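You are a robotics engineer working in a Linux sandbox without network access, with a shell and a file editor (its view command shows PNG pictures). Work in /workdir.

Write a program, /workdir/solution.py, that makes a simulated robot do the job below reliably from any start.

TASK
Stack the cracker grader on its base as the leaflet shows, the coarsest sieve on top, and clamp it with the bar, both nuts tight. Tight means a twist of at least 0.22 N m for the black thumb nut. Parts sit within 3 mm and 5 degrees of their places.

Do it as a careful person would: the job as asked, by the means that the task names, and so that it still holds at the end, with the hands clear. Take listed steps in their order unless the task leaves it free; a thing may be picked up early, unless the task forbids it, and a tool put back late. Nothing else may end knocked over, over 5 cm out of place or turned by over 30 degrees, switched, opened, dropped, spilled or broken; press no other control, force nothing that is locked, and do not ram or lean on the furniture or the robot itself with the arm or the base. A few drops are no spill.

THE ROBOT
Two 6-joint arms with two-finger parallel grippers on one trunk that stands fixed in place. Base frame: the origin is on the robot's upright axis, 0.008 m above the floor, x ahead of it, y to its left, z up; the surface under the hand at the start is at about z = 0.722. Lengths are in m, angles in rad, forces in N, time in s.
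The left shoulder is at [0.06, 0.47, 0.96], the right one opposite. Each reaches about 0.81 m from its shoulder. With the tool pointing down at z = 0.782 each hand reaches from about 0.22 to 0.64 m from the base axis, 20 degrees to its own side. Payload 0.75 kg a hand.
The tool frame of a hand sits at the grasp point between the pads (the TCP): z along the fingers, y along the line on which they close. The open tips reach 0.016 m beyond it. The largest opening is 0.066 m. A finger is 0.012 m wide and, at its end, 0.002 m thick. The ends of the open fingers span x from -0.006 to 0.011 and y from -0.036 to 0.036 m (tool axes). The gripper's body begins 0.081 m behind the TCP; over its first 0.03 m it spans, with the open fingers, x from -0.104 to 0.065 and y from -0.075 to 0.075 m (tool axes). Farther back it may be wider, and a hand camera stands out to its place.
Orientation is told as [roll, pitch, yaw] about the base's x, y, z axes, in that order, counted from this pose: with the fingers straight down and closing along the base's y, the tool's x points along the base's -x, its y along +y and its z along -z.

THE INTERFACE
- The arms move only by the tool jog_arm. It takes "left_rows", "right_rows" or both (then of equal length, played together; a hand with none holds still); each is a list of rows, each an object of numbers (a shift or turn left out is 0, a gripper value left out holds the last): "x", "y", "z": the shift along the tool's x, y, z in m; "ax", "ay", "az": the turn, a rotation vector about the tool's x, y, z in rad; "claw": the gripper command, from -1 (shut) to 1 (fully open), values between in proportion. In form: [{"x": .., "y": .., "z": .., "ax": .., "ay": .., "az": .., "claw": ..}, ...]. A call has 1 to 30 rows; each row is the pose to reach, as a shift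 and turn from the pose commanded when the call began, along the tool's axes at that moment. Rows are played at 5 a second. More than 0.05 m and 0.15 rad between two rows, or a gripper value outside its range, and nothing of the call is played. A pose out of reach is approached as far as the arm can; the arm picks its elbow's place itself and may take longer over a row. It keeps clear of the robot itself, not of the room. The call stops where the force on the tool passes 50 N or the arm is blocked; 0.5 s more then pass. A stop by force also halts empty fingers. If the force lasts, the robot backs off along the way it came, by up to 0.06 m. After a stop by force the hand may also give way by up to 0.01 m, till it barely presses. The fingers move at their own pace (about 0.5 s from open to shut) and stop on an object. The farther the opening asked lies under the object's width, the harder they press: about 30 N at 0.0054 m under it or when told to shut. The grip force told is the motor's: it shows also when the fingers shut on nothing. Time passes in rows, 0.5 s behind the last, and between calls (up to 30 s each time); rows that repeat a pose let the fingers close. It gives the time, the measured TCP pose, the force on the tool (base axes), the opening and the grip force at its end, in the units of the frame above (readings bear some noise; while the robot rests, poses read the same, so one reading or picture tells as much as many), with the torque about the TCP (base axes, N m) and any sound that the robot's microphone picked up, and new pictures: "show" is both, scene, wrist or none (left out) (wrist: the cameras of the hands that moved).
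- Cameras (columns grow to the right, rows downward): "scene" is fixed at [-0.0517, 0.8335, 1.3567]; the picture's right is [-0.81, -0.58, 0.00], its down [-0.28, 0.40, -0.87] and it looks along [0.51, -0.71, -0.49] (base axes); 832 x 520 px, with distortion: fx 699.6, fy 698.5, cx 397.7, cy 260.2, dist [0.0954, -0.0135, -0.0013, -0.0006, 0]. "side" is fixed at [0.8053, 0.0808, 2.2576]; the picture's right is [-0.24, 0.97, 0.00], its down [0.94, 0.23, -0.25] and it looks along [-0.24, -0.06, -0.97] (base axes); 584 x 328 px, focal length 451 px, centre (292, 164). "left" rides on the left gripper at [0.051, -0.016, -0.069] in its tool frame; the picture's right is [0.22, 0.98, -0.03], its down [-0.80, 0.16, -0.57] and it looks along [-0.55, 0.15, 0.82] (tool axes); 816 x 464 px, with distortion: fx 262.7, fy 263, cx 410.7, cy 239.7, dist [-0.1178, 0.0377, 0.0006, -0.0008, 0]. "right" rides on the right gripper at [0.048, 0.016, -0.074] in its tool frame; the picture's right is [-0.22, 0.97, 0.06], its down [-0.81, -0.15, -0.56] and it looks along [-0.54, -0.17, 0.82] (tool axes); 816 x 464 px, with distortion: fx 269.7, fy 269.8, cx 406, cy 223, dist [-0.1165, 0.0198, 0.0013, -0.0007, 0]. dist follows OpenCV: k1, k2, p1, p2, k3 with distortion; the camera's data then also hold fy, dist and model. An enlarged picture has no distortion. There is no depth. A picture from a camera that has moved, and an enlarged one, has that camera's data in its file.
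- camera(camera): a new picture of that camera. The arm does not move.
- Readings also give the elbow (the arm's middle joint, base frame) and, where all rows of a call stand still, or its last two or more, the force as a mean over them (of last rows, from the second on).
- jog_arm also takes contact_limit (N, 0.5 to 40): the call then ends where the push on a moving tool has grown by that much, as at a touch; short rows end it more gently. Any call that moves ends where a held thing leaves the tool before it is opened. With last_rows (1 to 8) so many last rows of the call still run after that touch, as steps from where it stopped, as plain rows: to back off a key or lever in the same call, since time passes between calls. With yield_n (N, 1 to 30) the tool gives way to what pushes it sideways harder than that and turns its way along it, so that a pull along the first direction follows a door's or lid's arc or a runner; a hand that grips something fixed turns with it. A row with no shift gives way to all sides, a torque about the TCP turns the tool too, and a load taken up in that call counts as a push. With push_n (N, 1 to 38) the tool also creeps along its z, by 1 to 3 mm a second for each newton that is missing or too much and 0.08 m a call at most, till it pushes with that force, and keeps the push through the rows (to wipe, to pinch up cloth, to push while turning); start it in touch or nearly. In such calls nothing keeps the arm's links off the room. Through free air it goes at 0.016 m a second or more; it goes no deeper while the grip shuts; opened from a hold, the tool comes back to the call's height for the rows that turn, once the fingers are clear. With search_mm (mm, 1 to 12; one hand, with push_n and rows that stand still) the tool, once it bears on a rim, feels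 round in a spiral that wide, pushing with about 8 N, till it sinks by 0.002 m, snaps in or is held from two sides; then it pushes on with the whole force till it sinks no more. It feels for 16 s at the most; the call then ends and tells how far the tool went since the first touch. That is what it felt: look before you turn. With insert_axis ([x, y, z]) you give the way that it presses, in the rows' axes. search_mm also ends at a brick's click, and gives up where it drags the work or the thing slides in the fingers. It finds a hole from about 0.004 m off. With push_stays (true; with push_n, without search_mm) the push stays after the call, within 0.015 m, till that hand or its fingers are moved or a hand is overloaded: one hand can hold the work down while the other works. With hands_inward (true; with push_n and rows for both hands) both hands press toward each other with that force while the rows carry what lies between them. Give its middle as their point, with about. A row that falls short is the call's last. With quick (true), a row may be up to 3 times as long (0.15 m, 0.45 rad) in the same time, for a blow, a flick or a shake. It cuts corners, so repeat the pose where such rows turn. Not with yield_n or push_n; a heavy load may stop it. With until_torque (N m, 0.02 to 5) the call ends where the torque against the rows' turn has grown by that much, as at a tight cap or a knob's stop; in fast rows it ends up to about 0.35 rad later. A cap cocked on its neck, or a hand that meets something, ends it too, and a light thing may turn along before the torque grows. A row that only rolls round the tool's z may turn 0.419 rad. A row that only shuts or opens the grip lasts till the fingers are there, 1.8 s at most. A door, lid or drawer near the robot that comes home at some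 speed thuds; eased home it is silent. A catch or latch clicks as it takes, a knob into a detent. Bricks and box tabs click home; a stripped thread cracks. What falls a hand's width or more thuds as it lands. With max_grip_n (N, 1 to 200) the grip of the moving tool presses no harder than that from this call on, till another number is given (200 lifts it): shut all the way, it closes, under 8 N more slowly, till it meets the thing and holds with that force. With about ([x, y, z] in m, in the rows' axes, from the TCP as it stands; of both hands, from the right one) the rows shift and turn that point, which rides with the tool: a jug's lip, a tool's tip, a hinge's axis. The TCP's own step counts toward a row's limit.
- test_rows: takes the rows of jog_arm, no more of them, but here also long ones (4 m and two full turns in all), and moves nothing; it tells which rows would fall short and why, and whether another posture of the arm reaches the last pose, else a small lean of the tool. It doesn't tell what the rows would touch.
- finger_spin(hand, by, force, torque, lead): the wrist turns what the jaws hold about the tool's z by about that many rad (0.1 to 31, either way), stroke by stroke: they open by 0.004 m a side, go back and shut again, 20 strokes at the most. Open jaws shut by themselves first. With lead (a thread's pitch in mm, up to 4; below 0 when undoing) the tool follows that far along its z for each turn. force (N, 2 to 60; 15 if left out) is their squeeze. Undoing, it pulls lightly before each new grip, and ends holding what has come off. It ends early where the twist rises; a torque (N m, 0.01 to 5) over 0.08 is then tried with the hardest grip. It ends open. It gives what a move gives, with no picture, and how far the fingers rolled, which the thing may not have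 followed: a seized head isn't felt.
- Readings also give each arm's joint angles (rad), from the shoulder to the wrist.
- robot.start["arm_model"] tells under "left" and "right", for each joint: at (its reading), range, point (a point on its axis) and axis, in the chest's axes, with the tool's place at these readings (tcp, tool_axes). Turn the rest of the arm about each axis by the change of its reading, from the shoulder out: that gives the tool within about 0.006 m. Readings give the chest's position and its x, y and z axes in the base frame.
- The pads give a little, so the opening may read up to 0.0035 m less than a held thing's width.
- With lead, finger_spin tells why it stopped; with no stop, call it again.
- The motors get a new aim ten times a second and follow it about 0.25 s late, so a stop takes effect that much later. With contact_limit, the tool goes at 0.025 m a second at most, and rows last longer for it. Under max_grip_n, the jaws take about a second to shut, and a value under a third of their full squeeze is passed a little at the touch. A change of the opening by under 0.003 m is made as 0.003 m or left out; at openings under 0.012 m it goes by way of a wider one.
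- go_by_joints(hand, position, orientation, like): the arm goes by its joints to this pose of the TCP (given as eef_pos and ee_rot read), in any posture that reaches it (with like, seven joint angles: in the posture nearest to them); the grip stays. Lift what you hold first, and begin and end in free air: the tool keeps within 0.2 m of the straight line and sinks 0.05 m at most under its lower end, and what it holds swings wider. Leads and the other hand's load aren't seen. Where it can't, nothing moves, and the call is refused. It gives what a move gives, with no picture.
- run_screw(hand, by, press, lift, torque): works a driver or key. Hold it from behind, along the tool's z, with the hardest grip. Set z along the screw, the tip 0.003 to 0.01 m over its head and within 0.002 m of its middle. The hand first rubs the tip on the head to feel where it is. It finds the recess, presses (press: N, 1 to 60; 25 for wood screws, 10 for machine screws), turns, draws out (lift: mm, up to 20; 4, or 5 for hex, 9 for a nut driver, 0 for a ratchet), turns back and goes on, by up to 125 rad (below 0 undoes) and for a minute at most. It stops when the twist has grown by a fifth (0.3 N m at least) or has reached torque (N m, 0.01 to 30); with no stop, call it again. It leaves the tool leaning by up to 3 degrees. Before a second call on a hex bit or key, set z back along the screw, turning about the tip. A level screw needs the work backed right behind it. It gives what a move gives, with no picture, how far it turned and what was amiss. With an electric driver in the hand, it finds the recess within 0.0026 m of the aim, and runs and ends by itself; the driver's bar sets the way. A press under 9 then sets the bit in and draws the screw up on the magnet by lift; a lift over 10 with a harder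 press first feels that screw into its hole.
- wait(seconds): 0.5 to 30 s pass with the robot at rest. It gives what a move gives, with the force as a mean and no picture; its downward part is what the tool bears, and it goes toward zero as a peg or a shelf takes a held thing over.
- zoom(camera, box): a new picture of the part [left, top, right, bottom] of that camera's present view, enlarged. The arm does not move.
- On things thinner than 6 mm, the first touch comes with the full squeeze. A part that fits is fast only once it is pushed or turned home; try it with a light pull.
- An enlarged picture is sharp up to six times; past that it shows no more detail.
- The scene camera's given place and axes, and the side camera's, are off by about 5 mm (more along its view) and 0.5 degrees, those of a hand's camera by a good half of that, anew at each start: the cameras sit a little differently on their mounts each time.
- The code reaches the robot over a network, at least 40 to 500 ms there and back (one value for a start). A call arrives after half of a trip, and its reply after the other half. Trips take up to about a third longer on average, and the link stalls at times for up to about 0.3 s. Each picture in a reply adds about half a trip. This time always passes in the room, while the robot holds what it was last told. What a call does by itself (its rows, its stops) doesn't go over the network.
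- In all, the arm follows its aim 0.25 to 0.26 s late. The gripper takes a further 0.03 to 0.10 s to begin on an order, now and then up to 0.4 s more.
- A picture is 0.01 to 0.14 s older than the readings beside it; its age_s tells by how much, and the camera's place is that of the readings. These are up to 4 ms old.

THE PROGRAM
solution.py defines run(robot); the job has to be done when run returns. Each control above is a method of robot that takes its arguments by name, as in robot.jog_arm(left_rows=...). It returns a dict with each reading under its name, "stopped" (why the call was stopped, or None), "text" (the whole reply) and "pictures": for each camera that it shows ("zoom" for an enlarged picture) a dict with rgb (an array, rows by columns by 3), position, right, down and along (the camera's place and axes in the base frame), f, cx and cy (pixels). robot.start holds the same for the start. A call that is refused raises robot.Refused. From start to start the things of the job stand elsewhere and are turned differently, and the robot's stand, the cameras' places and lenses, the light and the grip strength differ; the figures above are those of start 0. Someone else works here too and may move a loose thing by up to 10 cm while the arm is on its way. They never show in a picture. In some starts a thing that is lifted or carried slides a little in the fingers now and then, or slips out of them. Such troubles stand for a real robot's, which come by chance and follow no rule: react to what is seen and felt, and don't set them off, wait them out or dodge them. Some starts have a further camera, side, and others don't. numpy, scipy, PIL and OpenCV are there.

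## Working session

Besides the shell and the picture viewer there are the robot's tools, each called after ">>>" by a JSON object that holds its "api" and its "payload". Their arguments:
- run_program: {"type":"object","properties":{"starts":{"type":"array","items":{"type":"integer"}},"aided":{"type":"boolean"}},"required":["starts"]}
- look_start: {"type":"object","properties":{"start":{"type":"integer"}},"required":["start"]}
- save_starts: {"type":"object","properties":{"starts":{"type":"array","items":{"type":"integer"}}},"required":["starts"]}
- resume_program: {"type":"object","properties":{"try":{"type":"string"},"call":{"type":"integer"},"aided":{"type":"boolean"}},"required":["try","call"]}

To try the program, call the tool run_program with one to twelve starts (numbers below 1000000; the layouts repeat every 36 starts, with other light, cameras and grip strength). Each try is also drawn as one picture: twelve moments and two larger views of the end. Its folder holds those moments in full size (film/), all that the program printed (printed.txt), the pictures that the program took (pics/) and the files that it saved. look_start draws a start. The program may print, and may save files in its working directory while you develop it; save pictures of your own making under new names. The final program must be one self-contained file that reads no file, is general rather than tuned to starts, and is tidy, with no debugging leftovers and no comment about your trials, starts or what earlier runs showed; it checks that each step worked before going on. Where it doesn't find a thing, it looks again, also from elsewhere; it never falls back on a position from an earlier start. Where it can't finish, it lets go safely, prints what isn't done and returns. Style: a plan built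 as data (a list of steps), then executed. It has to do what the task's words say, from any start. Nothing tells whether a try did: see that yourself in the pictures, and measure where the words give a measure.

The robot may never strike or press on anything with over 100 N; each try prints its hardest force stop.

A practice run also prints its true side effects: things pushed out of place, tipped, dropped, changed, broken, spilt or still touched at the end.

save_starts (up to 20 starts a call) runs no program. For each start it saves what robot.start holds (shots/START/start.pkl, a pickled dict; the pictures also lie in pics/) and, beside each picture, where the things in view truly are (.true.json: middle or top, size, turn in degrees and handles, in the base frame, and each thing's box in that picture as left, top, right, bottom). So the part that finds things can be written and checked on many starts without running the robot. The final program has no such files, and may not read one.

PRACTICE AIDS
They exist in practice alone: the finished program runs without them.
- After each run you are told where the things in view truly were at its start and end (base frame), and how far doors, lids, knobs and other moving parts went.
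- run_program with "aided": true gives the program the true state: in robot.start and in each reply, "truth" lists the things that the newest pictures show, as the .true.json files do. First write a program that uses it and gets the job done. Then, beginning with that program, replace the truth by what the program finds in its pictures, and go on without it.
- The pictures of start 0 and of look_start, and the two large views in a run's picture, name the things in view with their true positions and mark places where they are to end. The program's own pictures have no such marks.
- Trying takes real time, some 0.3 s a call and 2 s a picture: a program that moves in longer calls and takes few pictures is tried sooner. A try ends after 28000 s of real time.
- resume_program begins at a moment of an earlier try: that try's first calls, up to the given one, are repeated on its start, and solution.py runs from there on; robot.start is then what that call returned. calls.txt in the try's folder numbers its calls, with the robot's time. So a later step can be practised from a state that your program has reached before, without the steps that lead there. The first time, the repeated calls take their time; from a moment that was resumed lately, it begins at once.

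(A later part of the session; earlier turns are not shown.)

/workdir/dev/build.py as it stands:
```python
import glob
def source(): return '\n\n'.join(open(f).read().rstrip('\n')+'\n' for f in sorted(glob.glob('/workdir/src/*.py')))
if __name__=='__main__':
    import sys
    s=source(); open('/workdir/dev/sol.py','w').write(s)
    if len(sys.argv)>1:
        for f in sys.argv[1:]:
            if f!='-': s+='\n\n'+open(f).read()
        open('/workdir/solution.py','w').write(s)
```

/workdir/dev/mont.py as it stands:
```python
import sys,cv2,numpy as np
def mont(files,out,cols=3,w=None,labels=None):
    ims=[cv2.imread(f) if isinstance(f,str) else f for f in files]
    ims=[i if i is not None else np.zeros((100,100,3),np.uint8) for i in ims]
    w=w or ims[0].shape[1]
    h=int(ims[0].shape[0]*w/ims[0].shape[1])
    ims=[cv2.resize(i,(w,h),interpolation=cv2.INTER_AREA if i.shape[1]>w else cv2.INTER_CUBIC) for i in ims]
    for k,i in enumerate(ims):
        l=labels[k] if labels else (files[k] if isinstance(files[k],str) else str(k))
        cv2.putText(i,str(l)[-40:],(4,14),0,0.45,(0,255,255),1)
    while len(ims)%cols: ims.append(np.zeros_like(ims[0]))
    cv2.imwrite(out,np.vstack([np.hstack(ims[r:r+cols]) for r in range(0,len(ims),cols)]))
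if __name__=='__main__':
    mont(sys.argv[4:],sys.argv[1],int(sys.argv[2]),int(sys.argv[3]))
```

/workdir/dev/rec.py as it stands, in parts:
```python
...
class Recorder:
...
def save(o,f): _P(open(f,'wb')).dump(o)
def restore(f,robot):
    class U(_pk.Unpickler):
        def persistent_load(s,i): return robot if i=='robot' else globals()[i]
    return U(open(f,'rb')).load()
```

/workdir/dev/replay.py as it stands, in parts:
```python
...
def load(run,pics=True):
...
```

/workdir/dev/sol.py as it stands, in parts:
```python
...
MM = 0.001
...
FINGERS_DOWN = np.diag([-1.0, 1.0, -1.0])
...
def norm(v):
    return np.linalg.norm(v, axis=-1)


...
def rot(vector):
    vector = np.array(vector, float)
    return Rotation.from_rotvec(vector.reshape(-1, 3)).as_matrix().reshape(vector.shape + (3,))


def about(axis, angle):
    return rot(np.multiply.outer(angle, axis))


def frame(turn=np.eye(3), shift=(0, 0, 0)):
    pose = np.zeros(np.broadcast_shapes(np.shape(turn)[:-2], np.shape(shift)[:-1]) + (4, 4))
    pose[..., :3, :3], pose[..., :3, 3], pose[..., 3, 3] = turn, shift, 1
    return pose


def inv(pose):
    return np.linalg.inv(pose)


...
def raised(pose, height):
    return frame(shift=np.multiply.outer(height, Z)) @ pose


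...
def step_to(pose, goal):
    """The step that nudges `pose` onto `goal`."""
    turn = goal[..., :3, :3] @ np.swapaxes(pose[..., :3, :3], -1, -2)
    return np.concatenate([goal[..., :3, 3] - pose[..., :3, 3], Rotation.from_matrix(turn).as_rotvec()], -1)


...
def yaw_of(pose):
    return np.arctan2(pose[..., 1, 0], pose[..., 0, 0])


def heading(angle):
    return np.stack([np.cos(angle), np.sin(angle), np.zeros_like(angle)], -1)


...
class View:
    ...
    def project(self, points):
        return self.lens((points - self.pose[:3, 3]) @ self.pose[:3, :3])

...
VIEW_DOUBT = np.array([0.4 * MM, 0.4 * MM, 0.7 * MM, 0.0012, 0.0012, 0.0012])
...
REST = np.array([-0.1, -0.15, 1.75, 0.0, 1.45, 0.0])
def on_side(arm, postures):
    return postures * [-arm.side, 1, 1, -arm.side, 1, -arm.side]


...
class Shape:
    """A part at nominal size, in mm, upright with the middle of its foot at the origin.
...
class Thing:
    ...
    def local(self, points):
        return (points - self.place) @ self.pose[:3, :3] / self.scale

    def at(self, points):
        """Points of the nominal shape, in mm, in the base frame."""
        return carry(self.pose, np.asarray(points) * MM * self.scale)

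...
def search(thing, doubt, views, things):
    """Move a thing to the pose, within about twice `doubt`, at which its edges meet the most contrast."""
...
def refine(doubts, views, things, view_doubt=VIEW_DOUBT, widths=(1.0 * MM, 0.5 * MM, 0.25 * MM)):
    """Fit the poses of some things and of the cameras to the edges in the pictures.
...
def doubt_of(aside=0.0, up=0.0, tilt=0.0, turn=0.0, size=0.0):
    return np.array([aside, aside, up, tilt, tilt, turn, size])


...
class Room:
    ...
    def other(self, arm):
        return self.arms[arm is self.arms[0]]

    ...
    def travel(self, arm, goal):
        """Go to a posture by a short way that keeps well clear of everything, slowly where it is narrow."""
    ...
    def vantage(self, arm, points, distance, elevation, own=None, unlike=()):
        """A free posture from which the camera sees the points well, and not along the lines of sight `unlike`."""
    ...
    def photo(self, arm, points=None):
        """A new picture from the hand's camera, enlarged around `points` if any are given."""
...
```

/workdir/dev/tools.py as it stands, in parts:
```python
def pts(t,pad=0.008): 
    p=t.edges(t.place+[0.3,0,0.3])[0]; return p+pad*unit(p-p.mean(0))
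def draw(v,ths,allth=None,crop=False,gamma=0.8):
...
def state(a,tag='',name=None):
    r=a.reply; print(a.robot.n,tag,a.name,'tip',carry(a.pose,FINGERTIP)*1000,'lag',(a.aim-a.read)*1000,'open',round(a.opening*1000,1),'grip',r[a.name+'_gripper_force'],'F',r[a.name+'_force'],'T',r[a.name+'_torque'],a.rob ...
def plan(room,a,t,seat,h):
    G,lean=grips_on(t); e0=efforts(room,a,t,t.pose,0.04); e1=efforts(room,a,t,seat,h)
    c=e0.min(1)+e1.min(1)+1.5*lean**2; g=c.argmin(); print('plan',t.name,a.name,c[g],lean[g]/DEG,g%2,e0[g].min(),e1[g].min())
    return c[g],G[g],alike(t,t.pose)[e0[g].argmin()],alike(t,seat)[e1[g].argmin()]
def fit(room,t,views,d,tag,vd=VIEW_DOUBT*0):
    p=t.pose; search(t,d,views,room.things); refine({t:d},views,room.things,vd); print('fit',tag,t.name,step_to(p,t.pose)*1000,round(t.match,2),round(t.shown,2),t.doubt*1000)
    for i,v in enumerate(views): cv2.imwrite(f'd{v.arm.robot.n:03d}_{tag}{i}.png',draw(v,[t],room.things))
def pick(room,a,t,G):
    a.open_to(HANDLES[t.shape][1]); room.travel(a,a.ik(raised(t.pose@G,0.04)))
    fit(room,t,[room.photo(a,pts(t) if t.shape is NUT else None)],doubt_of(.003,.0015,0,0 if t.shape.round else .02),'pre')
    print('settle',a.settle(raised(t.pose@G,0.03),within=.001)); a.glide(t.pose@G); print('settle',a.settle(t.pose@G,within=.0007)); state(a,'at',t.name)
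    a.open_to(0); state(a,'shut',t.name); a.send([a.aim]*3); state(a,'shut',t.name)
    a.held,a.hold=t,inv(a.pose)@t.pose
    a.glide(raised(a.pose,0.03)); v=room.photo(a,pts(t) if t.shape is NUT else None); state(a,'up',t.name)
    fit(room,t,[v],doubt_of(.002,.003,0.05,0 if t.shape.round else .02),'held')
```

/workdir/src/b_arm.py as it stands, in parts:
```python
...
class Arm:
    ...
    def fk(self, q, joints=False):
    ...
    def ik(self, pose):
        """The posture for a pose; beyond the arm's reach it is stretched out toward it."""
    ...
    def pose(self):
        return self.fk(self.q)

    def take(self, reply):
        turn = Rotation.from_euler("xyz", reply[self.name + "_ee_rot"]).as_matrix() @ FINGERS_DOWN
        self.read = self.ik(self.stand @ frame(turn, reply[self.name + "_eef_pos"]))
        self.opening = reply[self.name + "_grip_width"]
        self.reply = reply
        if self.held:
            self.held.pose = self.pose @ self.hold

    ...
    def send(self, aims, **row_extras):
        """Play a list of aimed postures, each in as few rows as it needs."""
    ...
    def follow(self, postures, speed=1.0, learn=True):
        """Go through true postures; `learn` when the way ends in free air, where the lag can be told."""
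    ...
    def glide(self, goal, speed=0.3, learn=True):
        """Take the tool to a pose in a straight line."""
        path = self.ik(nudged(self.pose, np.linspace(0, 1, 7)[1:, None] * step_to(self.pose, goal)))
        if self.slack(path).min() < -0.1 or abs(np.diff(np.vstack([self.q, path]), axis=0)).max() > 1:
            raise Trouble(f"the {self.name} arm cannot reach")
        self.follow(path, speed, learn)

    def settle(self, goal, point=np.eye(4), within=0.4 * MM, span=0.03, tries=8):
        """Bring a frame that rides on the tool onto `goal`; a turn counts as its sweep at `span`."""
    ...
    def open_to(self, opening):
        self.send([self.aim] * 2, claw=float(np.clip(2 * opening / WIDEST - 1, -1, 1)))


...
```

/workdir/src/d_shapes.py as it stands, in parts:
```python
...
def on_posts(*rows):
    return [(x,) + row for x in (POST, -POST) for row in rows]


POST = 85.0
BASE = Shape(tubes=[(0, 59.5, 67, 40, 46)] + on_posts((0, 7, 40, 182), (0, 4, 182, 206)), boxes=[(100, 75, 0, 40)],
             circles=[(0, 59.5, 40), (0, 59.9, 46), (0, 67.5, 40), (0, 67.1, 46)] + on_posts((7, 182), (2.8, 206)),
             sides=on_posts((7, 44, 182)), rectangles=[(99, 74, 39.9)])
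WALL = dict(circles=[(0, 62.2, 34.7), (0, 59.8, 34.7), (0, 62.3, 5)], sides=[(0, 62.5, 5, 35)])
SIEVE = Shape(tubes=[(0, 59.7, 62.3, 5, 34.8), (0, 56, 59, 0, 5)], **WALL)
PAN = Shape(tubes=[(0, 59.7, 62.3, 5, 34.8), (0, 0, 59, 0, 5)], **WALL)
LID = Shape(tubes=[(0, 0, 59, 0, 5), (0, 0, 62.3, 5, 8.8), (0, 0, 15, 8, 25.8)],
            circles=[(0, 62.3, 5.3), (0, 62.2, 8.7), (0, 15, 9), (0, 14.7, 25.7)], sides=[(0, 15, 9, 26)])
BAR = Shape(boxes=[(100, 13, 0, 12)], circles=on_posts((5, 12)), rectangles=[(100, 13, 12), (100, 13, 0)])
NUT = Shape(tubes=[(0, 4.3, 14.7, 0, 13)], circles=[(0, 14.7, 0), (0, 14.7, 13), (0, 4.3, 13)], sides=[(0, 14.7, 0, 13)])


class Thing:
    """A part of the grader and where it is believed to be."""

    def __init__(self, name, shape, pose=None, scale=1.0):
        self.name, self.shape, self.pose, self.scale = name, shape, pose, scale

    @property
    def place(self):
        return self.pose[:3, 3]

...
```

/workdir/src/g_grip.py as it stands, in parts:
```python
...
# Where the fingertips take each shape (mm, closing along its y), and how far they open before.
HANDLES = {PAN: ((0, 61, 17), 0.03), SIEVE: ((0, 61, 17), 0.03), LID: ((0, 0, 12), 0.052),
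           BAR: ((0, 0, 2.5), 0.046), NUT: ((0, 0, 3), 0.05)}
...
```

>>> {"api": "resume_program", "payload": {"try": "010_start0", "call": 72, "aided": true}}

```text
start 0: the program ran to its end; ended at 149 s after 27 calls; force stops 0; side effects: grader pan is still touched; picture: runs/012_start0/film.png
truly, at the start (base frame, m): grader base middle [0.515, 0.011, 0.819], turned -88.0 degrees; crumb pan middle [0.645, 0.369, 0.746], turned 26.0 degrees; medium sieve middle [0.663, -0.345, 0.746], turned -64.0 degrees; fine sieve middle [0.576, -0.206, 0.746], turned 24.0 degrees; coarse sieve middle [0.446, 0.375, 0.746], turned -43.0 degrees; grader lid middle [0.492, 0.241, 0.742], turned 132.0 degrees; clamp bar middle [0.423, -0.293, 0.735], turned 115.0 degrees; black thumb nut middle [0.466, -0.213, 0.735], turned 38.0 degrees; black thumb nut middle [0.509, -0.338, 0.735], turned -80.0 degrees; grader parts board middle [0.531, -0.286, 0.725], turned -79.0 degrees
truly, at the end (base frame, m): grader base middle [0.515, 0.011, 0.819], turned -88.0 degrees; crumb pan middle [0.515, 0.011, 0.816], turned -18.0 degrees; medium sieve middle [0.663, -0.345, 0.746], turned -64.0 degrees; fine sieve middle [0.576, -0.206, 0.746], turned 24.0 degrees; coarse sieve middle [0.446, 0.375, 0.746], turned -43.0 degrees; grader lid middle [0.492, 0.241, 0.742], turned 132.0 degrees; clamp bar middle [0.423, -0.293, 0.735], turned 115.0 degrees; black thumb nut middle [0.466, -0.213, 0.735], turned 38.0 degrees; black thumb nut middle [0.509, -0.338, 0.735], turned -80.0 degrees; grader parts board middle [0.531, -0.286, 0.725], turned -79.0 degrees; grader parts board middle [0.544, 0.318, 0.725], turned -90.0 degrees; grader leaflet middle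 [0.851, -0.074, 0.854], turned -84.0 degrees; brown mailer left inner wall middle [0.518, -0.531, 0.723], turned to 0.0 degrees (shut 90.0, open 0.0); brown mailer left wall top middle [0.514, -0.56, 0.723], turned to 0.0 degrees (shut 90.0, open 0.0); brown mailer left outer wall middle [0.51, -0.589, 0.723], turned to 0.0 degrees (shut 90.0, open 0.0); brown mailer left front ear middle [0.423, -0.58, 0.723], turned to -0.0 degrees (shut 90.0, open 0.0)
truly, parts that move: brown mailer left front ear turns from 90 (shut) to 0 (open) degrees: -0 at the start, -0 to -0 on the way, -0 at the end; brown mailer left inner wall turns from 90 (shut) to 0 (open) degrees: 0 at the start, 0 to 0 on the way, 0 at the end; brown mailer left wall top turns from 90 (shut) to 0 (open) degrees: 0 at the start, 0 to 0 on the way, 0 at the end; brown mailer left outer wall turns from 90 (shut) to 0 (open) degrees: 0 at the start, 0 to 0 on the way, 0 at the end; brown mailer front wall turns from 90 (shut) to 0 (open) degrees: 0 at the start, 0 to 0 on the way, 0 at the end
```

```bash
cd /workdir && tail -n +9 runs/012*/log.txt; tail -1 runs/012*/calls.txt; python3 dev/mont.py dev/m1.png 3 660 runs/012*/d*.png $(ls runs/012*/pics/*zoom.png)
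```

```text
fit held crumb pan [-0.36 -0.07 -1.43 39.11 29.76  0.23] 0.95 0.36 [ 0.27  0.2   0.42 12.65  9.41  0.    0.  ]
0.00029968132457852876
fit held crumb pan [ 1.47  1.1  -1.56 28.16 56.01 -0.05] 0.84 0.37 [ 0.33  0.22  0.43 10.84  9.41  0.    0.  ]
21 over left tip [456.93   8.86 817.67] lag [  3.2   -9.   -14.75  -3.48   5.94   7.31] open 1.8 grip 29.8 F [-3.8, 3.2, 1.1] T [0.19, 0.07, -0.01] [([0.515, 0.011, 0.816], -18.0, 0)]
fit side crumb pan [ -2.08  -0.89   2.12 -22.1  -52.94   0.21] 0.89 0.4 [0.11 0.46 0.28 6.12 2.07 0.   0.  ]
27
real time 36.87984824180603 cpu 1.436946863
99 149.1 s zoom
```

View /workdir/dev/m1.png

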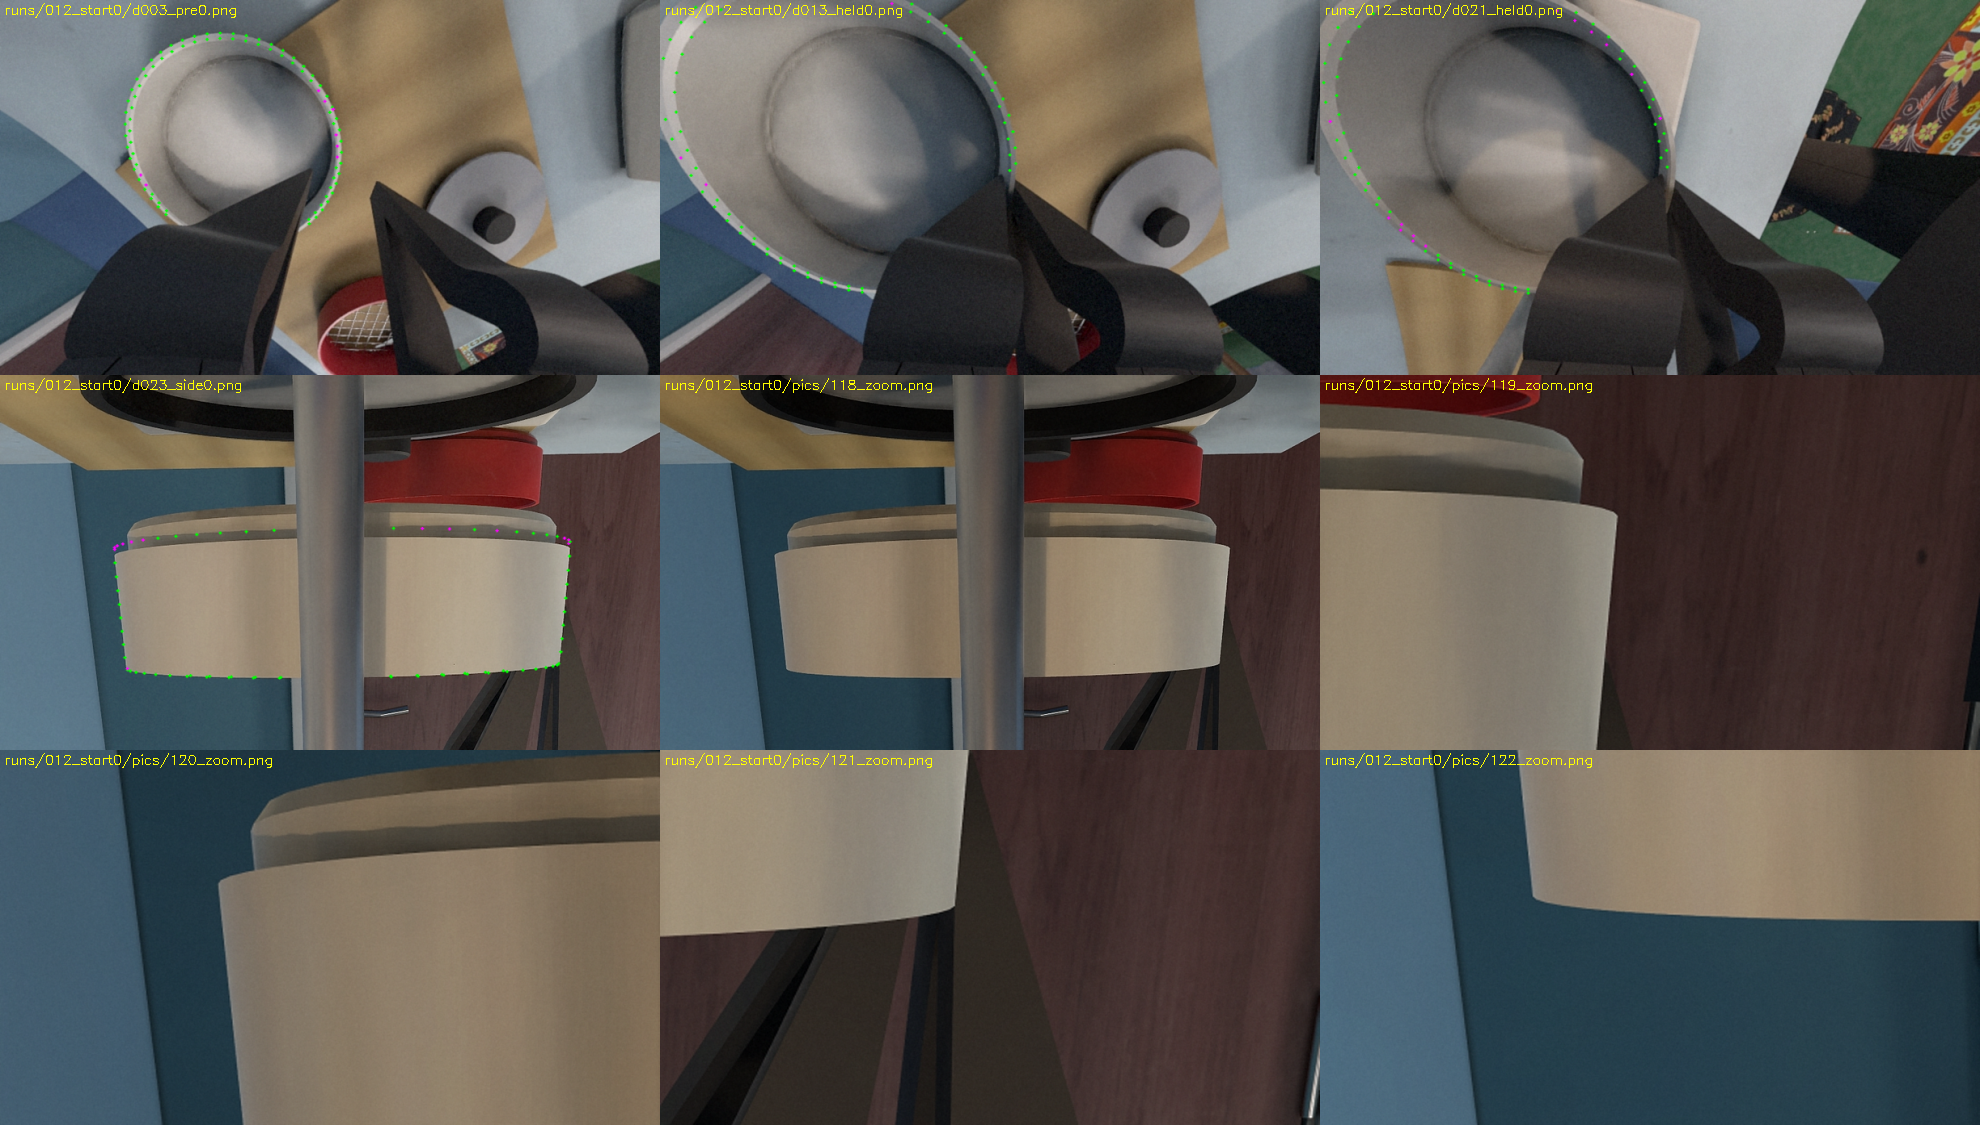

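```bash
cd /workdir && cat > dev/off.py <<'E'
import sys,time; sys.path.insert(0,'/workdir/dev')
from replay import *
from mont import mont
import build
exec(build.source()); exec(open('/workdir/dev/rec.py').read()); exec(open('/workdir/dev/tools.py').read())
def rect(t,v,side,r0,r1,z0,z1,k=24,cx=0):
    e=t.local(v.pose[:3,3])/MM-[cx,0,0]; rr=np.arange(r0,r1,1/k); zz=np.arange(z1,z0,-1/k)
    a=np.arctan2(e[1],e[0])+side*np.arccos(rr/norm(e[:2]))
    P=t.at((heading(a)*rr[:,None])[None]+Z*zz[:,None,None]+[cx,0,0])
    im=((cv2.remap(v.rgb,v.project(P).astype(np.float32),None,cv2.INTER_CUBIC)[...,::-1]/255.)**0.6*255).astype(np.uint8).copy()
    st=1 if k>15 else 2 if k>7 else 5
    for r in range(r0,r1,st):
        for z in range(z0,z1,st): cv2.circle(im,((r-r0)*k,(z1-z)*k),2 if r%5==0 and z%5==0 else 1,(0,255,255),-1)
        if r%(2*st)==0: cv2.putText(im,str(r),((r-r0)*k-8,12),0,.4,(0,0,255))
    for z in range(z0,z1,2*st): cv2.putText(im,str(z),(2,(z1-z)*k+4),0,.4,(0,0,255))
    return im
E
cat > dev/t8.py <<'E'
from off import *
V=restore('runs/012_start0/views.pkl',None); room=restore('runs/012_start0/end.pkl',None)
t=room.things[1]; t.shape=Shape(tubes=[(0, 59.7, 62.3, 7, 34.8), (0, 0, 58, 2.5, 7)],circles=[(0, 62.5, 35), (0, 62.5, 7)], sides=[(0, 62.5, 7, 35)])
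t.pose=frame(shift=[.515,.011,.7995]); p=t.pose; d=doubt_of(.002,.002,.01); search(t,d,V,room.things); refine({t:d},V,room.things,VIEW_DOUBT*0); print(step_to(p,t.pose)*1000,t.scale)
mont([rect(t,V[i],s,50,66,z,z+14) for i,s,z in((1,-1,-3),(2,1,-3),(3,-1,26),(4,1,26))],'dev/m1.png',4,384)
E
python3 dev/t8.py
```

```text
[-0.73  0.41  0.33  4.17  8.55  0.01] 0.9460431654676259
```

View /workdir/dev/m1.png

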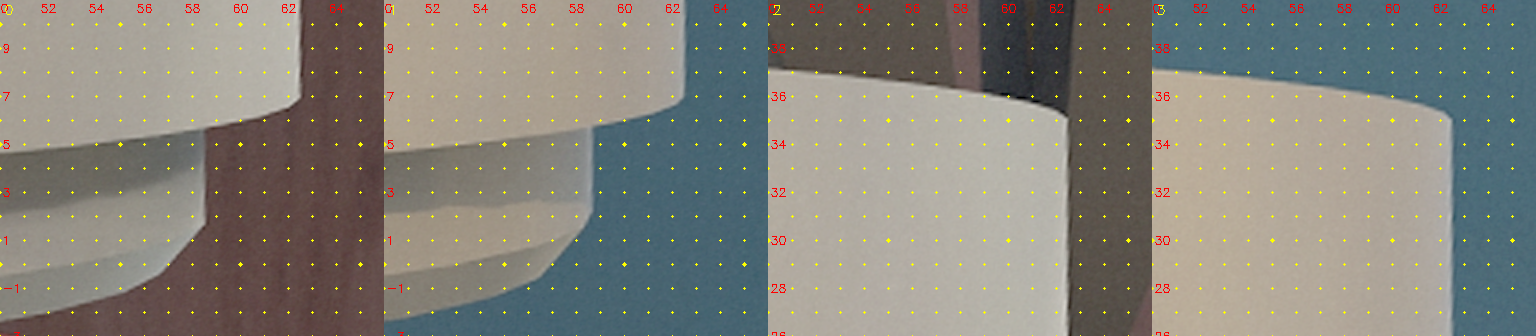

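```bash
cd /workdir && python3 - <<'E'
p='/workdir/src/d_shapes.py'; s=open(p).read()
a=s.index('POST = 85.0'); b=s.index('class Thing')
s=s[:a]+'''POST = 85.0
BASE = Shape(tubes=[(0, 60, 67.5, 40, 47)] + on_posts((0, 7, 40, 178), (0, 4, 178, 206)), boxes=[(100, 75, 0, 40)],
             circles=[(0, 60, 40), (0, 60, 47), (0, 67.5, 40), (0, 67.5, 47)] + on_posts((7, 178), (2.8, 206)),
             sides=on_posts((7, 44, 178)), rectangles=[(99, 74, 39.9)])
WALL = dict(circles=[(0, 62.5, 35), (0, 60, 35), (0, 62.5, 7)], sides=[(0, 62.5, 7, 35)])
SIEVE = Shape(tubes=[(0, 60, 62.5, 7, 35), (0, 55, 58.6, 0, 7)], **WALL)
PAN = Shape(tubes=[(0, 60, 62.5, 7, 35), (0, 0, 58.6, 0, 7)], **WALL)
LID = Shape(tubes=[(0, 0, 58.6, 0, 7), (0, 0, 62.5, 7, 10), (0, 0, 15, 10, 26)],
            circles=[(0, 62.5, 7), (0, 62.2, 9.7), (0, 15, 10), (0, 14.7, 25.7)], sides=[(0, 15, 10, 26)])
BAR = Shape(boxes=[(100, 13, 0, 12)], circles=on_posts((5, 12)), rectangles=[(100, 13, 12), (100, 13, 0)])
NUT = Shape(tubes=[(0, 4.3, 14.7, 0, 13)], circles=[(0, 14.7, 0), (0, 14.7, 13), (0, 4.3, 13)], sides=[(0, 14.7, 0, 13)])


'''+s[b:]
open(p,'w').write(s)
E
sed -i 's/(0, 61, 17)/(0, 61.2, 18)/g' src/g_grip.py
cat >> dev/tools.py <<'E'
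def names(room): 
    N={t.name.split()[0] if 'sieve' in t.name else t.name.split()[-1]:t for t in room.things}; N['nut0']=room.things[-2]; return N
def resume(robot,run,f='end.pkl'):
    d=f'/workdir/runs/{run}/'; robot=Recorder(robot,_pk.load(open(d+'rec.pkl','rb'))); room=restore(d+f,robot); return (robot,room,*room.arms,names(room))
def jfit(room,D,views,tag,vd=VIEW_DOUBT*3):
    P={t:t.pose for t in D}
    refine(D,views,room.things,vd,(.002,.001,.0005,.00025))
    for t in D: print('jfit',tag,t.name,step_to(P[t],t.pose)*1000,round(t.match,2),round(t.shown,2),t.doubt*1000)
    for i,v in enumerate(views): cv2.imwrite(f'd{v.arm.robot.n:03d}_{tag}{i}.png',draw(v,list(D),room.things))
def put(room,a,seat,under):
    t=a.held; o=room.other(a)
    room.travel(a,a.ik(raised(seat@inv(a.hold),0.02))); print(a.settle(raised(seat,.015),a.hold,within=.001))
    room.travel(o,room.vantage(o,pts(t),0.2,0.45,t))
    v=room.photo(o,np.vstack([pts(t,.02),pts(t,.02)-.03*Z])); state(a,'over',t.name)
    jfit(room,{t:doubt_of(.002,.002,0.02),**{u:doubt_of() for u in under}},[v,room.photo(a)],'over'); a.hold=inv(a.pose)@t.pose
    print(a.settle(raised(seat,.010),a.hold,span=.05)); state(a,'over',t.name)
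    a.glide(raised(seat,-.002)@inv(a.hold),learn=False); state(a,'down',t.name); print('miss',step_to(seat,t.pose)*1000)
    a.held=None; t.pose=seat; a.open_to(HANDLES[t.shape][1]-.012); state(a,'open',t.name); a.glide(raised(a.pose,.035))
    v=room.photo(o,np.vstack([pts(t,.02),pts(t,.02)-.03*Z])); state(a,'left',t.name)
    jfit(room,{t:doubt_of(.001,.001,0.02),**{u:doubt_of() for u in under}},[v,room.photo(a)],'after'); t.pose=seat
E
sed -i "s/^    fit(room,t,\[v\],doubt_of(.002,.003,0.05,0 if t.shape.round else .02),'held')/    fit(room,t,[v],doubt_of(.002,.002,0.005,0 if t.shape.round else .02),'held'); a.hold=inv(a.pose)@t.pose/" dev/tools.py
cat > dev/exp.py <<'E'
@harness
def run(robot):
    robot,room,L,R,N=resume(robot,'012_start0'); b=N['base']; t=L.held; L.take(L.reply)
    put(room,L,frame(about(Z,yaw_of(t.pose)),b.at([0,0,40])),[b]); under=[b,t]
    for n,z in(('medium',68),('fine',96),('coarse',124),('lid',152)):
        t=N[n]; seat=frame(b.pose[:3,:3],b.at([0,0,z])); a=L if t.place[1]>0 else R
        c,G,t.pose,seat=plan(room,a,t,seat,0.04)
        room.travel(room.other(a),on_side(room.other(a),REST))
        pick(room,a,t,G); put(room,a,seat,under); under.append(t); save(room,f's{robot.n}.pkl')
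    save(room,'end.pkl'); print(robot.n)
E
python3 dev/build.py dev/rec.py dev/tools.py dev/exp.py
```

```text
(no output)
```

>>> {"api": "resume_program", "payload": {"try": "012_start0", "call": 99, "aided": true}}

```text
start 0: the program ran to its end; ended at 394 s after 162 calls; force stops 0; side effects: none; picture: runs/013_start0/film.png
truly, at the start (base frame, m): grader base middle [0.515, 0.011, 0.819], turned -88.0 degrees; crumb pan middle [0.645, 0.369, 0.746], turned 26.0 degrees; medium sieve middle [0.663, -0.345, 0.746], turned -64.0 degrees; fine sieve middle [0.576, -0.206, 0.746], turned 24.0 degrees; coarse sieve middle [0.446, 0.375, 0.746], turned -43.0 degrees; grader lid middle [0.492, 0.241, 0.742], turned 132.0 degrees; clamp bar middle [0.423, -0.293, 0.735], turned 115.0 degrees; black thumb nut middle [0.466, -0.213, 0.735], turned 38.0 degrees; black thumb nut middle [0.509, -0.338, 0.735], turned -80.0 degrees; grader parts board middle [0.531, -0.286, 0.725], turned -79.0 degrees
truly, at the end (base frame, m): grader base middle [0.515, 0.011, 0.819], turned -88.0 degrees; crumb pan middle [0.516, 0.011, 0.781], turned -16.0 degrees; medium sieve middle [0.516, 0.011, 0.808], turned -17.0 degrees; fine sieve middle [0.517, 0.012, 0.834], turned 59.0 degrees; coarse sieve middle [0.517, 0.012, 0.861], turned 55.0 degrees; grader lid middle [0.518, 0.013, 0.883], turned 32.0 degrees; clamp bar middle [0.423, -0.293, 0.735], turned 115.0 degrees; black thumb nut middle [0.466, -0.213, 0.735], turned 38.0 degrees; black thumb nut middle [0.509, -0.338, 0.735], turned -80.0 degrees; grader parts board middle [0.531, -0.286, 0.725], turned -79.0 degrees; grader leaflet middle [0.851, -0.074, 0.854], turned -84.0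 degrees; grader parts board middle [0.544, 0.318, 0.725], turned -90.0 degrees
truly, parts that move: brown mailer left front ear turns from 90 (shut) to 0 (open) degrees: -0 at the start, -0 to -0 on the way, -0 at the end; brown mailer left inner wall turns from 90 (shut) to 0 (open) degrees: 0 at the start, 0 to 0 on the way, 0 at the end; brown mailer left wall top turns from 90 (shut) to 0 (open) degrees: 0 at the start, 0 to 0 on the way, 0 at the end; brown mailer left outer wall turns from 90 (shut) to 0 (open) degrees: 0 at the start, 0 to 0 on the way, 0 at the end; brown mailer front wall turns from 90 (shut) to 0 (open) degrees: 0 at the start, 0 to 0 on the way, 0 at the end; brown mailer left back ear turns from 90 (shut) to 0 (open) degrees: 0 at the start, 0 to 0 on the way, 0 at the end; brown mailer left lid wing turns from 90 (shut) to 0 (open) degrees: 0 at the start, 0 to 0 on the way, 0 at the end
```

```bash
cd /workdir && grep -v -E "\[0. 0. 0. 0. 0. 0. 0.\]|^settle| shut " runs/013*/log.txt | sed -E 's/ +/ /g; s/lag \[[^]]*\]//; s/T \[[^]]*\]//'; tail -1 runs/013*/calls.txt
```

```text
0.0009956573565453317
5 over left tip [457.07 8.09 792.46]  open 1.8 grip 30.1 F [1.7, -1.4, 4.2]  [([0.515, 0.011, 0.791], -18.0, 1)]
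jfit over crumb pan [-0.47 -1.7 -5.36 4.56 5.5 0. ] 0.9 1.03 [0.15 0.39 0.29 3.22 3.13 0. 0. ]
0.000513755355227154
14 over left tip [457.03 10.53 791.76]  open 1.8 grip 30.7 F [-14.1, 13.5, 3.2]  [([0.515, 0.013, 0.791], -19.0, 1)]
15 down left tip [458.45 8.89 783.65]  open 1.8 grip 29.9 F [2.5, -5.1, 5.7]  [([0.517, 0.011, 0.784], -19.0, 2)]
miss [ 1.23 -1.89 1.83 -6.19 -3.95 -1.16]
16 open left tip [457.96 9.52 781.73]  open 17.8 grip 0.1 F [4.8, -5.7, 4.9]  [([0.516, 0.012, 0.781], -18.0, 0)]
18 left left tip [457.73 9.82 815.49]  open 17.8 grip 0.1 F [-2.4, 2.6, -8.5]  [([0.516, 0.012, 0.781], -18.0, 0)]
jfit after crumb pan [ 0.35 -0.16 1.7 -2.01 6.19 0. ] 0.96 1.19 [0.12 0.21 0.21 3.04 2.83 0. 0. ]
plan medium sieve right 0.6594205283051336 -14.999999999999998 1 0.21607324029396707 0.34053890883315246
fit pre medium sieve [-2.05 -1.06 -0.24 0. 0. 0. ] 0.93 0.4 [0.16 0.14 0.25 0. 0. 0. 0. ]
32 at right tip [ 619.15 -305.88 747.6 ]  open 30.0 grip 0.0 F [-18.0, -2.7, 3.7]  [([0.663, -0.345, 0.746], -64.0, 0)]
36 up right tip [ 617.75 -307.08 772.77]  open 1.7 grip 30.3 F [4.0, 2.1, -8.7]  [([0.66, -0.348, 0.77], -66.0, 1)]
fit held medium sieve [-1.69 -0.35 -1.24 0.28 0.56 0. ] 0.93 0.3 [0.27 0.17 0.23 4.83 4.76 0. 0. ]
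0.0007642977868097388
42 over right tip [458.33 10.66 821.09]  open 1.7 grip 30.7 F [-16.8, -18.8, 0.0]  [([0.517, 0.011, 0.817], -20.0, 1)]
jfit over medium sieve [ 0.28 1.27 -3.64 -6.23 27.99 -0. ] 0.97 0.98 [0.12 0.22 0.18 2.43 2.85 0. 0. ]
0.0009769945292133575
51 over right tip [457.53 9.47 816.95]  open 1.7 grip 29.5 F [-19.6, -18.8, 0.2]  [([0.516, 0.01, 0.815], -20.0, 0)]
52 down right tip [457.93 10.23 810.44]  open 1.7 grip 30.2 F [13.7, 13.5, 10.3]  [([0.516, 0.01, 0.809], -20.0, 1)]
miss [ 1.25 1.15 2.91 8.5 -5.14 -3.08]
53 open right tip [458.53 9.5 809.04]  open 17.7 grip 0.1 F [-8.9, -8.5, 2.5]  [([0.517, 0.011, 0.808], -17.0, 0)]
55 left right tip [459.64 8.56 844.7 ]  open 17.7 grip 0.1 F [0.3, 1.4, -8.0]  [([0.517, 0.011, 0.808], -17.0, 0)]
jfit after medium sieve [ 1.4 0.79 1.53 -1.57 5.11 -0. ] 0.97 1.08 [0.12 0.19 0.17 2.72 3.02 0. 0. ]
plan fine sieve right 0.5693070276698671 -14.999999999999998 1 0.10177457105586753 0.3647240774359854
fit pre fine sieve [-1.67 -0.04 0.54 0. 0. 0. ] 0.95 0.42 [0.14 0.15 0.26 0. 0. 0. 0. ]
64 at right tip [ 527.4 -172.09 748.98]  open 29.7 grip 0.1 F [0.9, 2.5, 5.0]  [([0.576, -0.206, 0.746], 24.0, 0)]
68 up right tip [ 526.95 -174.49 775.15]  open 2.3 grip 30.5 F [0.2, 0.0, -10.5]  [([0.574, -0.21, 0.772], 22.0, 0)]
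fit held fine sieve [-1.68 -2.1 -0.55 -0.55 0.83 0. ] 0.91 0.3 [0.26 0.17 0.23 4.8 4.73 0. 0. ]
0.0008589891365606096
77 over right tip [457.68 11.31 847.98]  open 2.3 grip 30.2 F [-11.6, -12.5, 1.1]  [([0.516, 0.011, 0.845], 59.0, 1)]
jfit over fine sieve [-0.23 0.93 -4.37 -2.93 12.97 -0. ] 0.95 0.99 [0.13 0.22 0.17 2.35 2.79 0. 0. ]
0.0009023278536653385
86 over right tip [458.16 9.51 845.91]  open 2.3 grip 30.3 F [-18.5, -19.1, -1.9]  [([0.517, 0.009, 0.843], 59.0, 0)]
87 down right tip [458.1 11.05 836.83]  open 2.3 grip 30.0 F [3.5, 1.7, 5.7]  [([0.517, 0.011, 0.835], 59.0, 1)]
miss [ 0.61 1.08 1.73 0.98 0.72 -1.25]
88 open right tip [457.63 11.36 833.62]  open 18.3 grip 0.1 F [4.4, 4.4, 4.7]  [([0.517, 0.011, 0.834], 59.0, 0)]
90 left right tip [457.76 13.18 873.26]  open 18.3 grip 0.1 F [0.0, -0.9, -6.6]  [([0.517, 0.011, 0.834], 59.0, 0)]
jfit after fine sieve [ 0.82 0.48 1.01 -3.59 5.12 0. ] 0.93 1.1 [0.12 0.19 0.17 2.53 2.96 0. 0. ]
plan coarse sieve left 0.2849914014719266 14.999999999999998 0 0.002732193123498766 0.1794508291704137
fit pre coarse sieve [-1.2 -0.33 -0.92 0. 0. 0. ] 0.93 0.47 [0.14 0.14 0.23 0. 0. 0. 0. ]
98 at left tip [448.41 432.65 746.04]  open 29.8 grip 0.1 F [5.2, 0.0, 4.2]  [([0.446, 0.375, 0.746], -43.0, 0)]
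102 up left tip [446.83 432.64 774.1 ]  open 1.7 grip 29.5 F [-1.3, 0.5, -9.9]  [([0.446, 0.375, 0.773], -42.0, 1)]
fit held coarse sieve [ 1.15 -0.06 -0.48 1.01 0.91 0. ] 1.0 0.34 [0.17 0.2 0.22 4.46 4.42 0. 0. ]
0.0008669654585962487
109 over left tip [457.52 6.89 871.91]  open 1.7 grip 29.7 F [-20.4, 22.2, -4.0]  [([0.515, 0.011, 0.87], 54.0, 1)]
jfit over coarse sieve [ -0.42 -0.75 -2.36 -14.16 10.21 -0. ] 0.93 1.11 [0.13 0.23 0.17 2.17 2.88 0. 0. ]
0.0016955520366393523
118 over left tip [456.76 7.88 871.16]  open 1.7 grip 29.9 F [-20.9, 21.5, -4.2]  [([0.514, 0.011, 0.87], 54.0, 1)]
119 down left tip [459.38 7.26 861.75]  open 1.7 grip 29.9 F [11.7, -13.4, 11.3]  [([0.517, 0.011, 0.861], 54.0, 1)]
miss [ 1.95 -1.14 3.57 -7.24 -4.15 4.89]
120 open left tip [459.03 8.99 857.81]  open 17.7 grip 0.0 F [-5.5, 5.3, 1.3]  [([0.517, 0.011, 0.861], 54.0, 0)]
122 left left tip [460.63 8.52 892.35]  open 17.7 grip 0.1 F [4.0, -5.1, -5.9]  [([0.517, 0.011, 0.861], 54.0, 0)]
jfit after coarse sieve [ 1. 0.26 3.72 -1.9 7.39 0. ] 0.92 1.25 [0.14 0.25 0.19 2.42 2.9 0. 0. ]
plan grader lid left 0.6185792400514404 -22.5 1 0.1017100389849385 0.2855503479159701
fit pre grader lid [ 0.15 0.02 -1.49 0. 0. 0. ] 0.98 0.32 [0.15 0.17 0.47 0. 0. 0. 0. ]
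135 at left tip [492.51 240.67 740.8 ]  open 51.7 grip 0.0 F [-12.0, 9.7, 5.0]  [([0.492, 0.241, 0.742], 132.0, 0)]
139 up left tip [494.36 238.63 771.19]  open 27.0 grip 30.1 F [5.8, -3.9, -9.5]  [([0.494, 0.238, 0.772], 132.0, 1)]
fit held grader lid [ 0.68 -0.09 0.06 -1.6 3.46 0. ] 0.96 0.18 [0.21 0.22 0.39 4.67 4.42 0. 0. ]
0.0009489687995130299
148 over left tip [515.15 10.89 894.58]  open 27.0 grip 30.1 F [-16.6, 16.7, -1.9]  [([0.515, 0.011, 0.895], 32.0, 1)]
jfit over grader lid [ -1.85 -2.19 -2.3 2.41 -12.04 0. ] 0.86 0.65 [0.16 0.29 0.21 4.27 4.84 0. 0. ]
0.00044087796896723615
157 over left tip [516.71 13.27 890.29]  open 27.0 grip 30.2 F [9.4, -10.7, -5.2]  [([0.517, 0.014, 0.891], 32.0, 1)]
158 down left tip [518.01 12.48 882.6 ]  open 27.0 grip 30.7 F [5.8, -5.4, 5.9]  [([0.518, 0.013, 0.883], 32.0, 0)]
miss [ 1.38 -0.97 2.15 -3.7 -6.35 -1.6 ]
159 open left tip [517.62 12.77 882.12]  open 40.1 grip 0.3 F [-20.0, 19.9, -1.3]  [([0.518, 0.013, 0.883], 32.0, 0)]
161 left left tip [516.68 12.61 916.51]  open 40.0 grip 0.1 F [-0.5, 0.7, -7.9]  [([0.518, 0.013, 0.883], 32.0, 0)]
jfit after grader lid [ 1.04 0.72 0.09 2.57 -3.72 -0. ] 0.91 0.7 [0.14 0.22 0.21 3.68 5. 0. 0. ]
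162
real time 281.1366591453552 cpu 8.205077135
261 394.1 s camera
```

```bash
cd /workdir && cat > dev/t9.py <<'E'
from off import *
np.set_printoptions(precision=1)
st,c=load('013',False); room=restore('runs/012_start0/end.pkl',None)
A={a.name:a for a in room.arms}
for a in room.arms: a.held=None
for i,(n,k,r) in enumerate(c):
    if n!='jog_arm': continue
    h=[x for x in k if 'rows' in x][0]; a=A[h[:-5]]; row=k[h][-1]
    aim=a.ik(a.fk(a.aim)@frame(rot([row['ax'],row['ay'],row['az']]),[row['x'],row['y'],row['z']])); r0=a.read; a.take(r)
    if 6<i<16 or 42<i<53 or 109<i<119: print(i+1,len(k[h]),'daim',(aim-a.aim)*1000,'dread',(a.read-r0)*1000,'lag',(aim-a.read)*1000)
    a.aim=aim
E
python3 dev/t9.py
```

```text
8 1 daim [  0.6 -11.5  12.5   4.8  -7.3  -4.4] dread [  1.1  -4.9  19.7   0.3 -11.8   1. ] lag [  1.6 -52.7  -1.6   4.4  -4.5  -3.3]
9 1 daim [ 0.  -4.7 -0.   0.  -1.3  0. ] dread [ 0.1 -1.6 -0.6  1.8  1.2 -4. ] lag [  1.5 -55.7  -1.    2.6  -7.    0.7]
10 1 daim [-3.4 -3.   0.  -0.  -1.9  5.1] dread [ 0.4 -5.9  1.7 -1.9 -7.8 10.2] lag [ -2.3 -52.8  -2.6   4.5  -1.2  -4.4]
11 1 daim [-1.4 -0.   3.1  2.   0.  -5.9] dread [-0.4 -3.2  9.9  1.8 -8.3 -2.4] lag [ -3.3 -49.6  -9.4   4.7   7.1  -7.9]
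12 1 daim [ -0.9  35.7 -21.1   1.2  17.9  -5.3] dread [ -2.5  -0.  -15.8   4.7  23.2 -16.1] lag [ -1.7 -13.9 -14.7   1.2   1.8   3. ]
13 1 daim [ 4.3 10.7  0.  -5.2 -5.7  8.5] dread [-0.   4.1 -0.7 -2.6 -2.1 10.4] lag [  2.6  -7.3 -14.   -1.3  -1.8   1. ]
14 1 daim [ 1.4  3.1  0.  -1.  -1.9 -0. ] dread [ 1.6  3.3  2.  -2.3 -4.   5.3] lag [  2.4  -7.5 -16.   -0.1   0.4  -4.3]
15 3 daim [  0.3  18.3  16.2  -2.6 -23.1   1.5] dread [  0.1  15.7  -1.4  -2.8 -21.    1.2] lag [ 2.7 -4.9  1.6  0.1 -1.7 -4.1]
16 2 daim [ 0.  0.  0. -0.  0.  0.] dread [-0.5  0.5  5.4  1.6 -4.6 -2.5] lag [ 3.2 -5.4 -3.7 -1.5  2.9 -1.6]
44 1 daim [  4.1 -67.   84.8  -9.1 -61.2 -13.3] dread [  3.8  -9.8  53.6  -9.  -47.9  -3.7] lag [  4.  -66.9  16.6  -2.5 -17.2  -4.4]
45 1 daim [  0.9 -23.3  26.7  -1.1 -18.3  -2.3] dread [  1.9 -25.   33.6  -2.9 -23.5  -1.1] lag [  3.  -65.1   9.7  -0.7 -12.   -5.5]
46 1 daim [ 0.  -2.7  0.   0.  -0.7  0. ] dread [ 0.6 -4.3  3.6 -1.3 -0.6 -3.5] lag [  2.4 -63.5   6.2   0.6 -12.2  -2. ]
47 1 daim [-5.2 -0.6  0.   6.6 -2.5 -0. ] dread [-0.5 -2.7  5.5  4.1 -7.9 -2.8] lag [ -2.3 -61.4   0.6   3.1  -6.7   0.7]
48 1 daim [-1.4 -0.8  0.   0.   0.   3.3] dread [-0.8 -5.4  8.8  3.1 -9.6 -1. ] lag [ -2.8 -56.8  -8.2  -0.    2.9   5. ]
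49 1 daim [ -0.2  40.1 -22.3  -6.6  20.    5.1] dread [ -0.3  -0.3 -16.5  -6.1  19.2   7. ] lag [ -2.7 -16.4 -14.   -0.5   3.6   3.1]
50 1 daim [-0.  12.1 -4.   4.5  1.8 -3.6] dread [ 0.1 -0.4  4.7  3.3 -4.1 -1.2] lag [ -2.8  -3.8 -22.7   0.7   9.5   0.7]
51 1 daim [ 0.   9.7 -8.  -3.4  4.8  0. ] dread [ -0.2  21.7 -27.1  -2.8  16.9   0.4] lag [ -2.7 -15.8  -3.6   0.2  -2.6   0.3]
52 3 daim [ -0.1   5.5  34.1   6.3 -41.2  -6.3] dread [ -0.4  -3.6  31.7   5.8 -41.5  -4.5] lag [-2.4 -6.7 -1.1  0.7 -2.3 -1.5]
53 2 daim [ 0. -0.  0.  0. -0.  0.] dread [-1.   2.1  0.3 -1.6 -1.3  1.1] lag [-1.4 -8.8 -1.4  2.4 -1.  -2.6]
111 1 daim [ -7.2 -35.7  36.   19.4 -25.2   3.7] dread [ -0.5  -2.   21.   12.1 -18.5   4.6] lag [ -3.9 -48.4   7.2   2.7  -7.5   1. ]
112 1 daim [ -2.9 -10.1   7.4   3.7  -5.4  -3.1] dread [-1.8 -2.4  5.   4.5 -3.5 -1. ] lag [ -5.  -56.1   9.6   1.9  -9.5  -1.1]
113 1 daim [-1.5 -4.8  3.1  0.  -2.4 -1.1] dread [ -3.6  -7.6  13.6   3.5 -10.9  -4.2] lag [ -2.9 -53.3  -0.9  -1.6  -1.    2.1]
114 1 daim [-0.  -2.2  0.   1.3 -3.2 -0. ] dread [ 0.7 -1.4  2.6 -1.9  0.1  1.4] lag [ -3.6 -54.1  -3.5   1.6  -4.3   0.7]
115 1 daim [  0.    0.  -10.4   0.8   0.    0. ] dread [-0.4 -2.4 -4.5  1.2 -2.8  0. ] lag [ -3.2 -51.7  -9.5   1.2  -1.5   0.7]
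116 1 daim [ 4.9 31.7 -7.5 -8.1  9.2  3.4] dread [ 0.4  0.6 -2.5 -1.7  3.2  0.9] lag [  1.2 -20.6 -14.4  -5.2   4.5   3.2]
117 1 daim [ 1.4  9.4 -4.7 -2.2  6.4  0.9] dread [-0.2 -1.7  2.2  0.5  1.7 -0.2] lag [  2.8  -9.5 -21.2  -7.8   9.2   4.2]
118 1 daim [ 1.2  5.8 -6.5 -1.7  4.9  0.9] dread [  2.2   6.8 -16.2  -8.7  16.    1.2] lag [  1.9 -10.4 -11.6  -0.8  -1.9   3.9]
119 3 daim [ -0.7   8.   42.3   8.2 -41.8   4.6] dread [  0.6   6.9  19.3   4.2 -36.2   0.6] lag [ 0.6 -9.3 11.5  3.3 -7.5  7.9]
```

```bash
cd /workdir && cat > dev/exp.py <<'E'
@harness
def run(robot):
    robot,room,L,R,N=resume(robot,'010_start0'); a=L
    a.follow([np.array([-0.5,0.8,1.0,0.2,1.3,0.3])])
    def gbj(aim):
        a.aim=aim; pose = inv(a.stand) @ a.fk(a.aim); angles = Rotation.from_matrix(pose[:3, :3] @ FINGERS_DOWN).as_euler("xyz")
        a.take(robot.go_by_joints(hand=a.name, position=pose[:3, 3].tolist(), orientation=angles.tolist(),like=list(a.reply[a.name + "_joint angles"])))
    D={}
    for mode,f in(('jog',lambda x:a.send([x])),('gbj',gbj)):
        for j in(0,2,4,5):
            o=[]
            for s in [1]*14+[-1]*16:
                f(a.aim+np.eye(6)[j]*s*(0.0007 if j==0 else 0.0015)); o.append([a.aim,a.read])
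            D[mode,j]=np.array(o)
    _pk.dump(D,open('D.pkl','wb'))
E
python3 dev/build.py dev/rec.py dev/tools.py dev/exp.py
```

```text
(no output)
```

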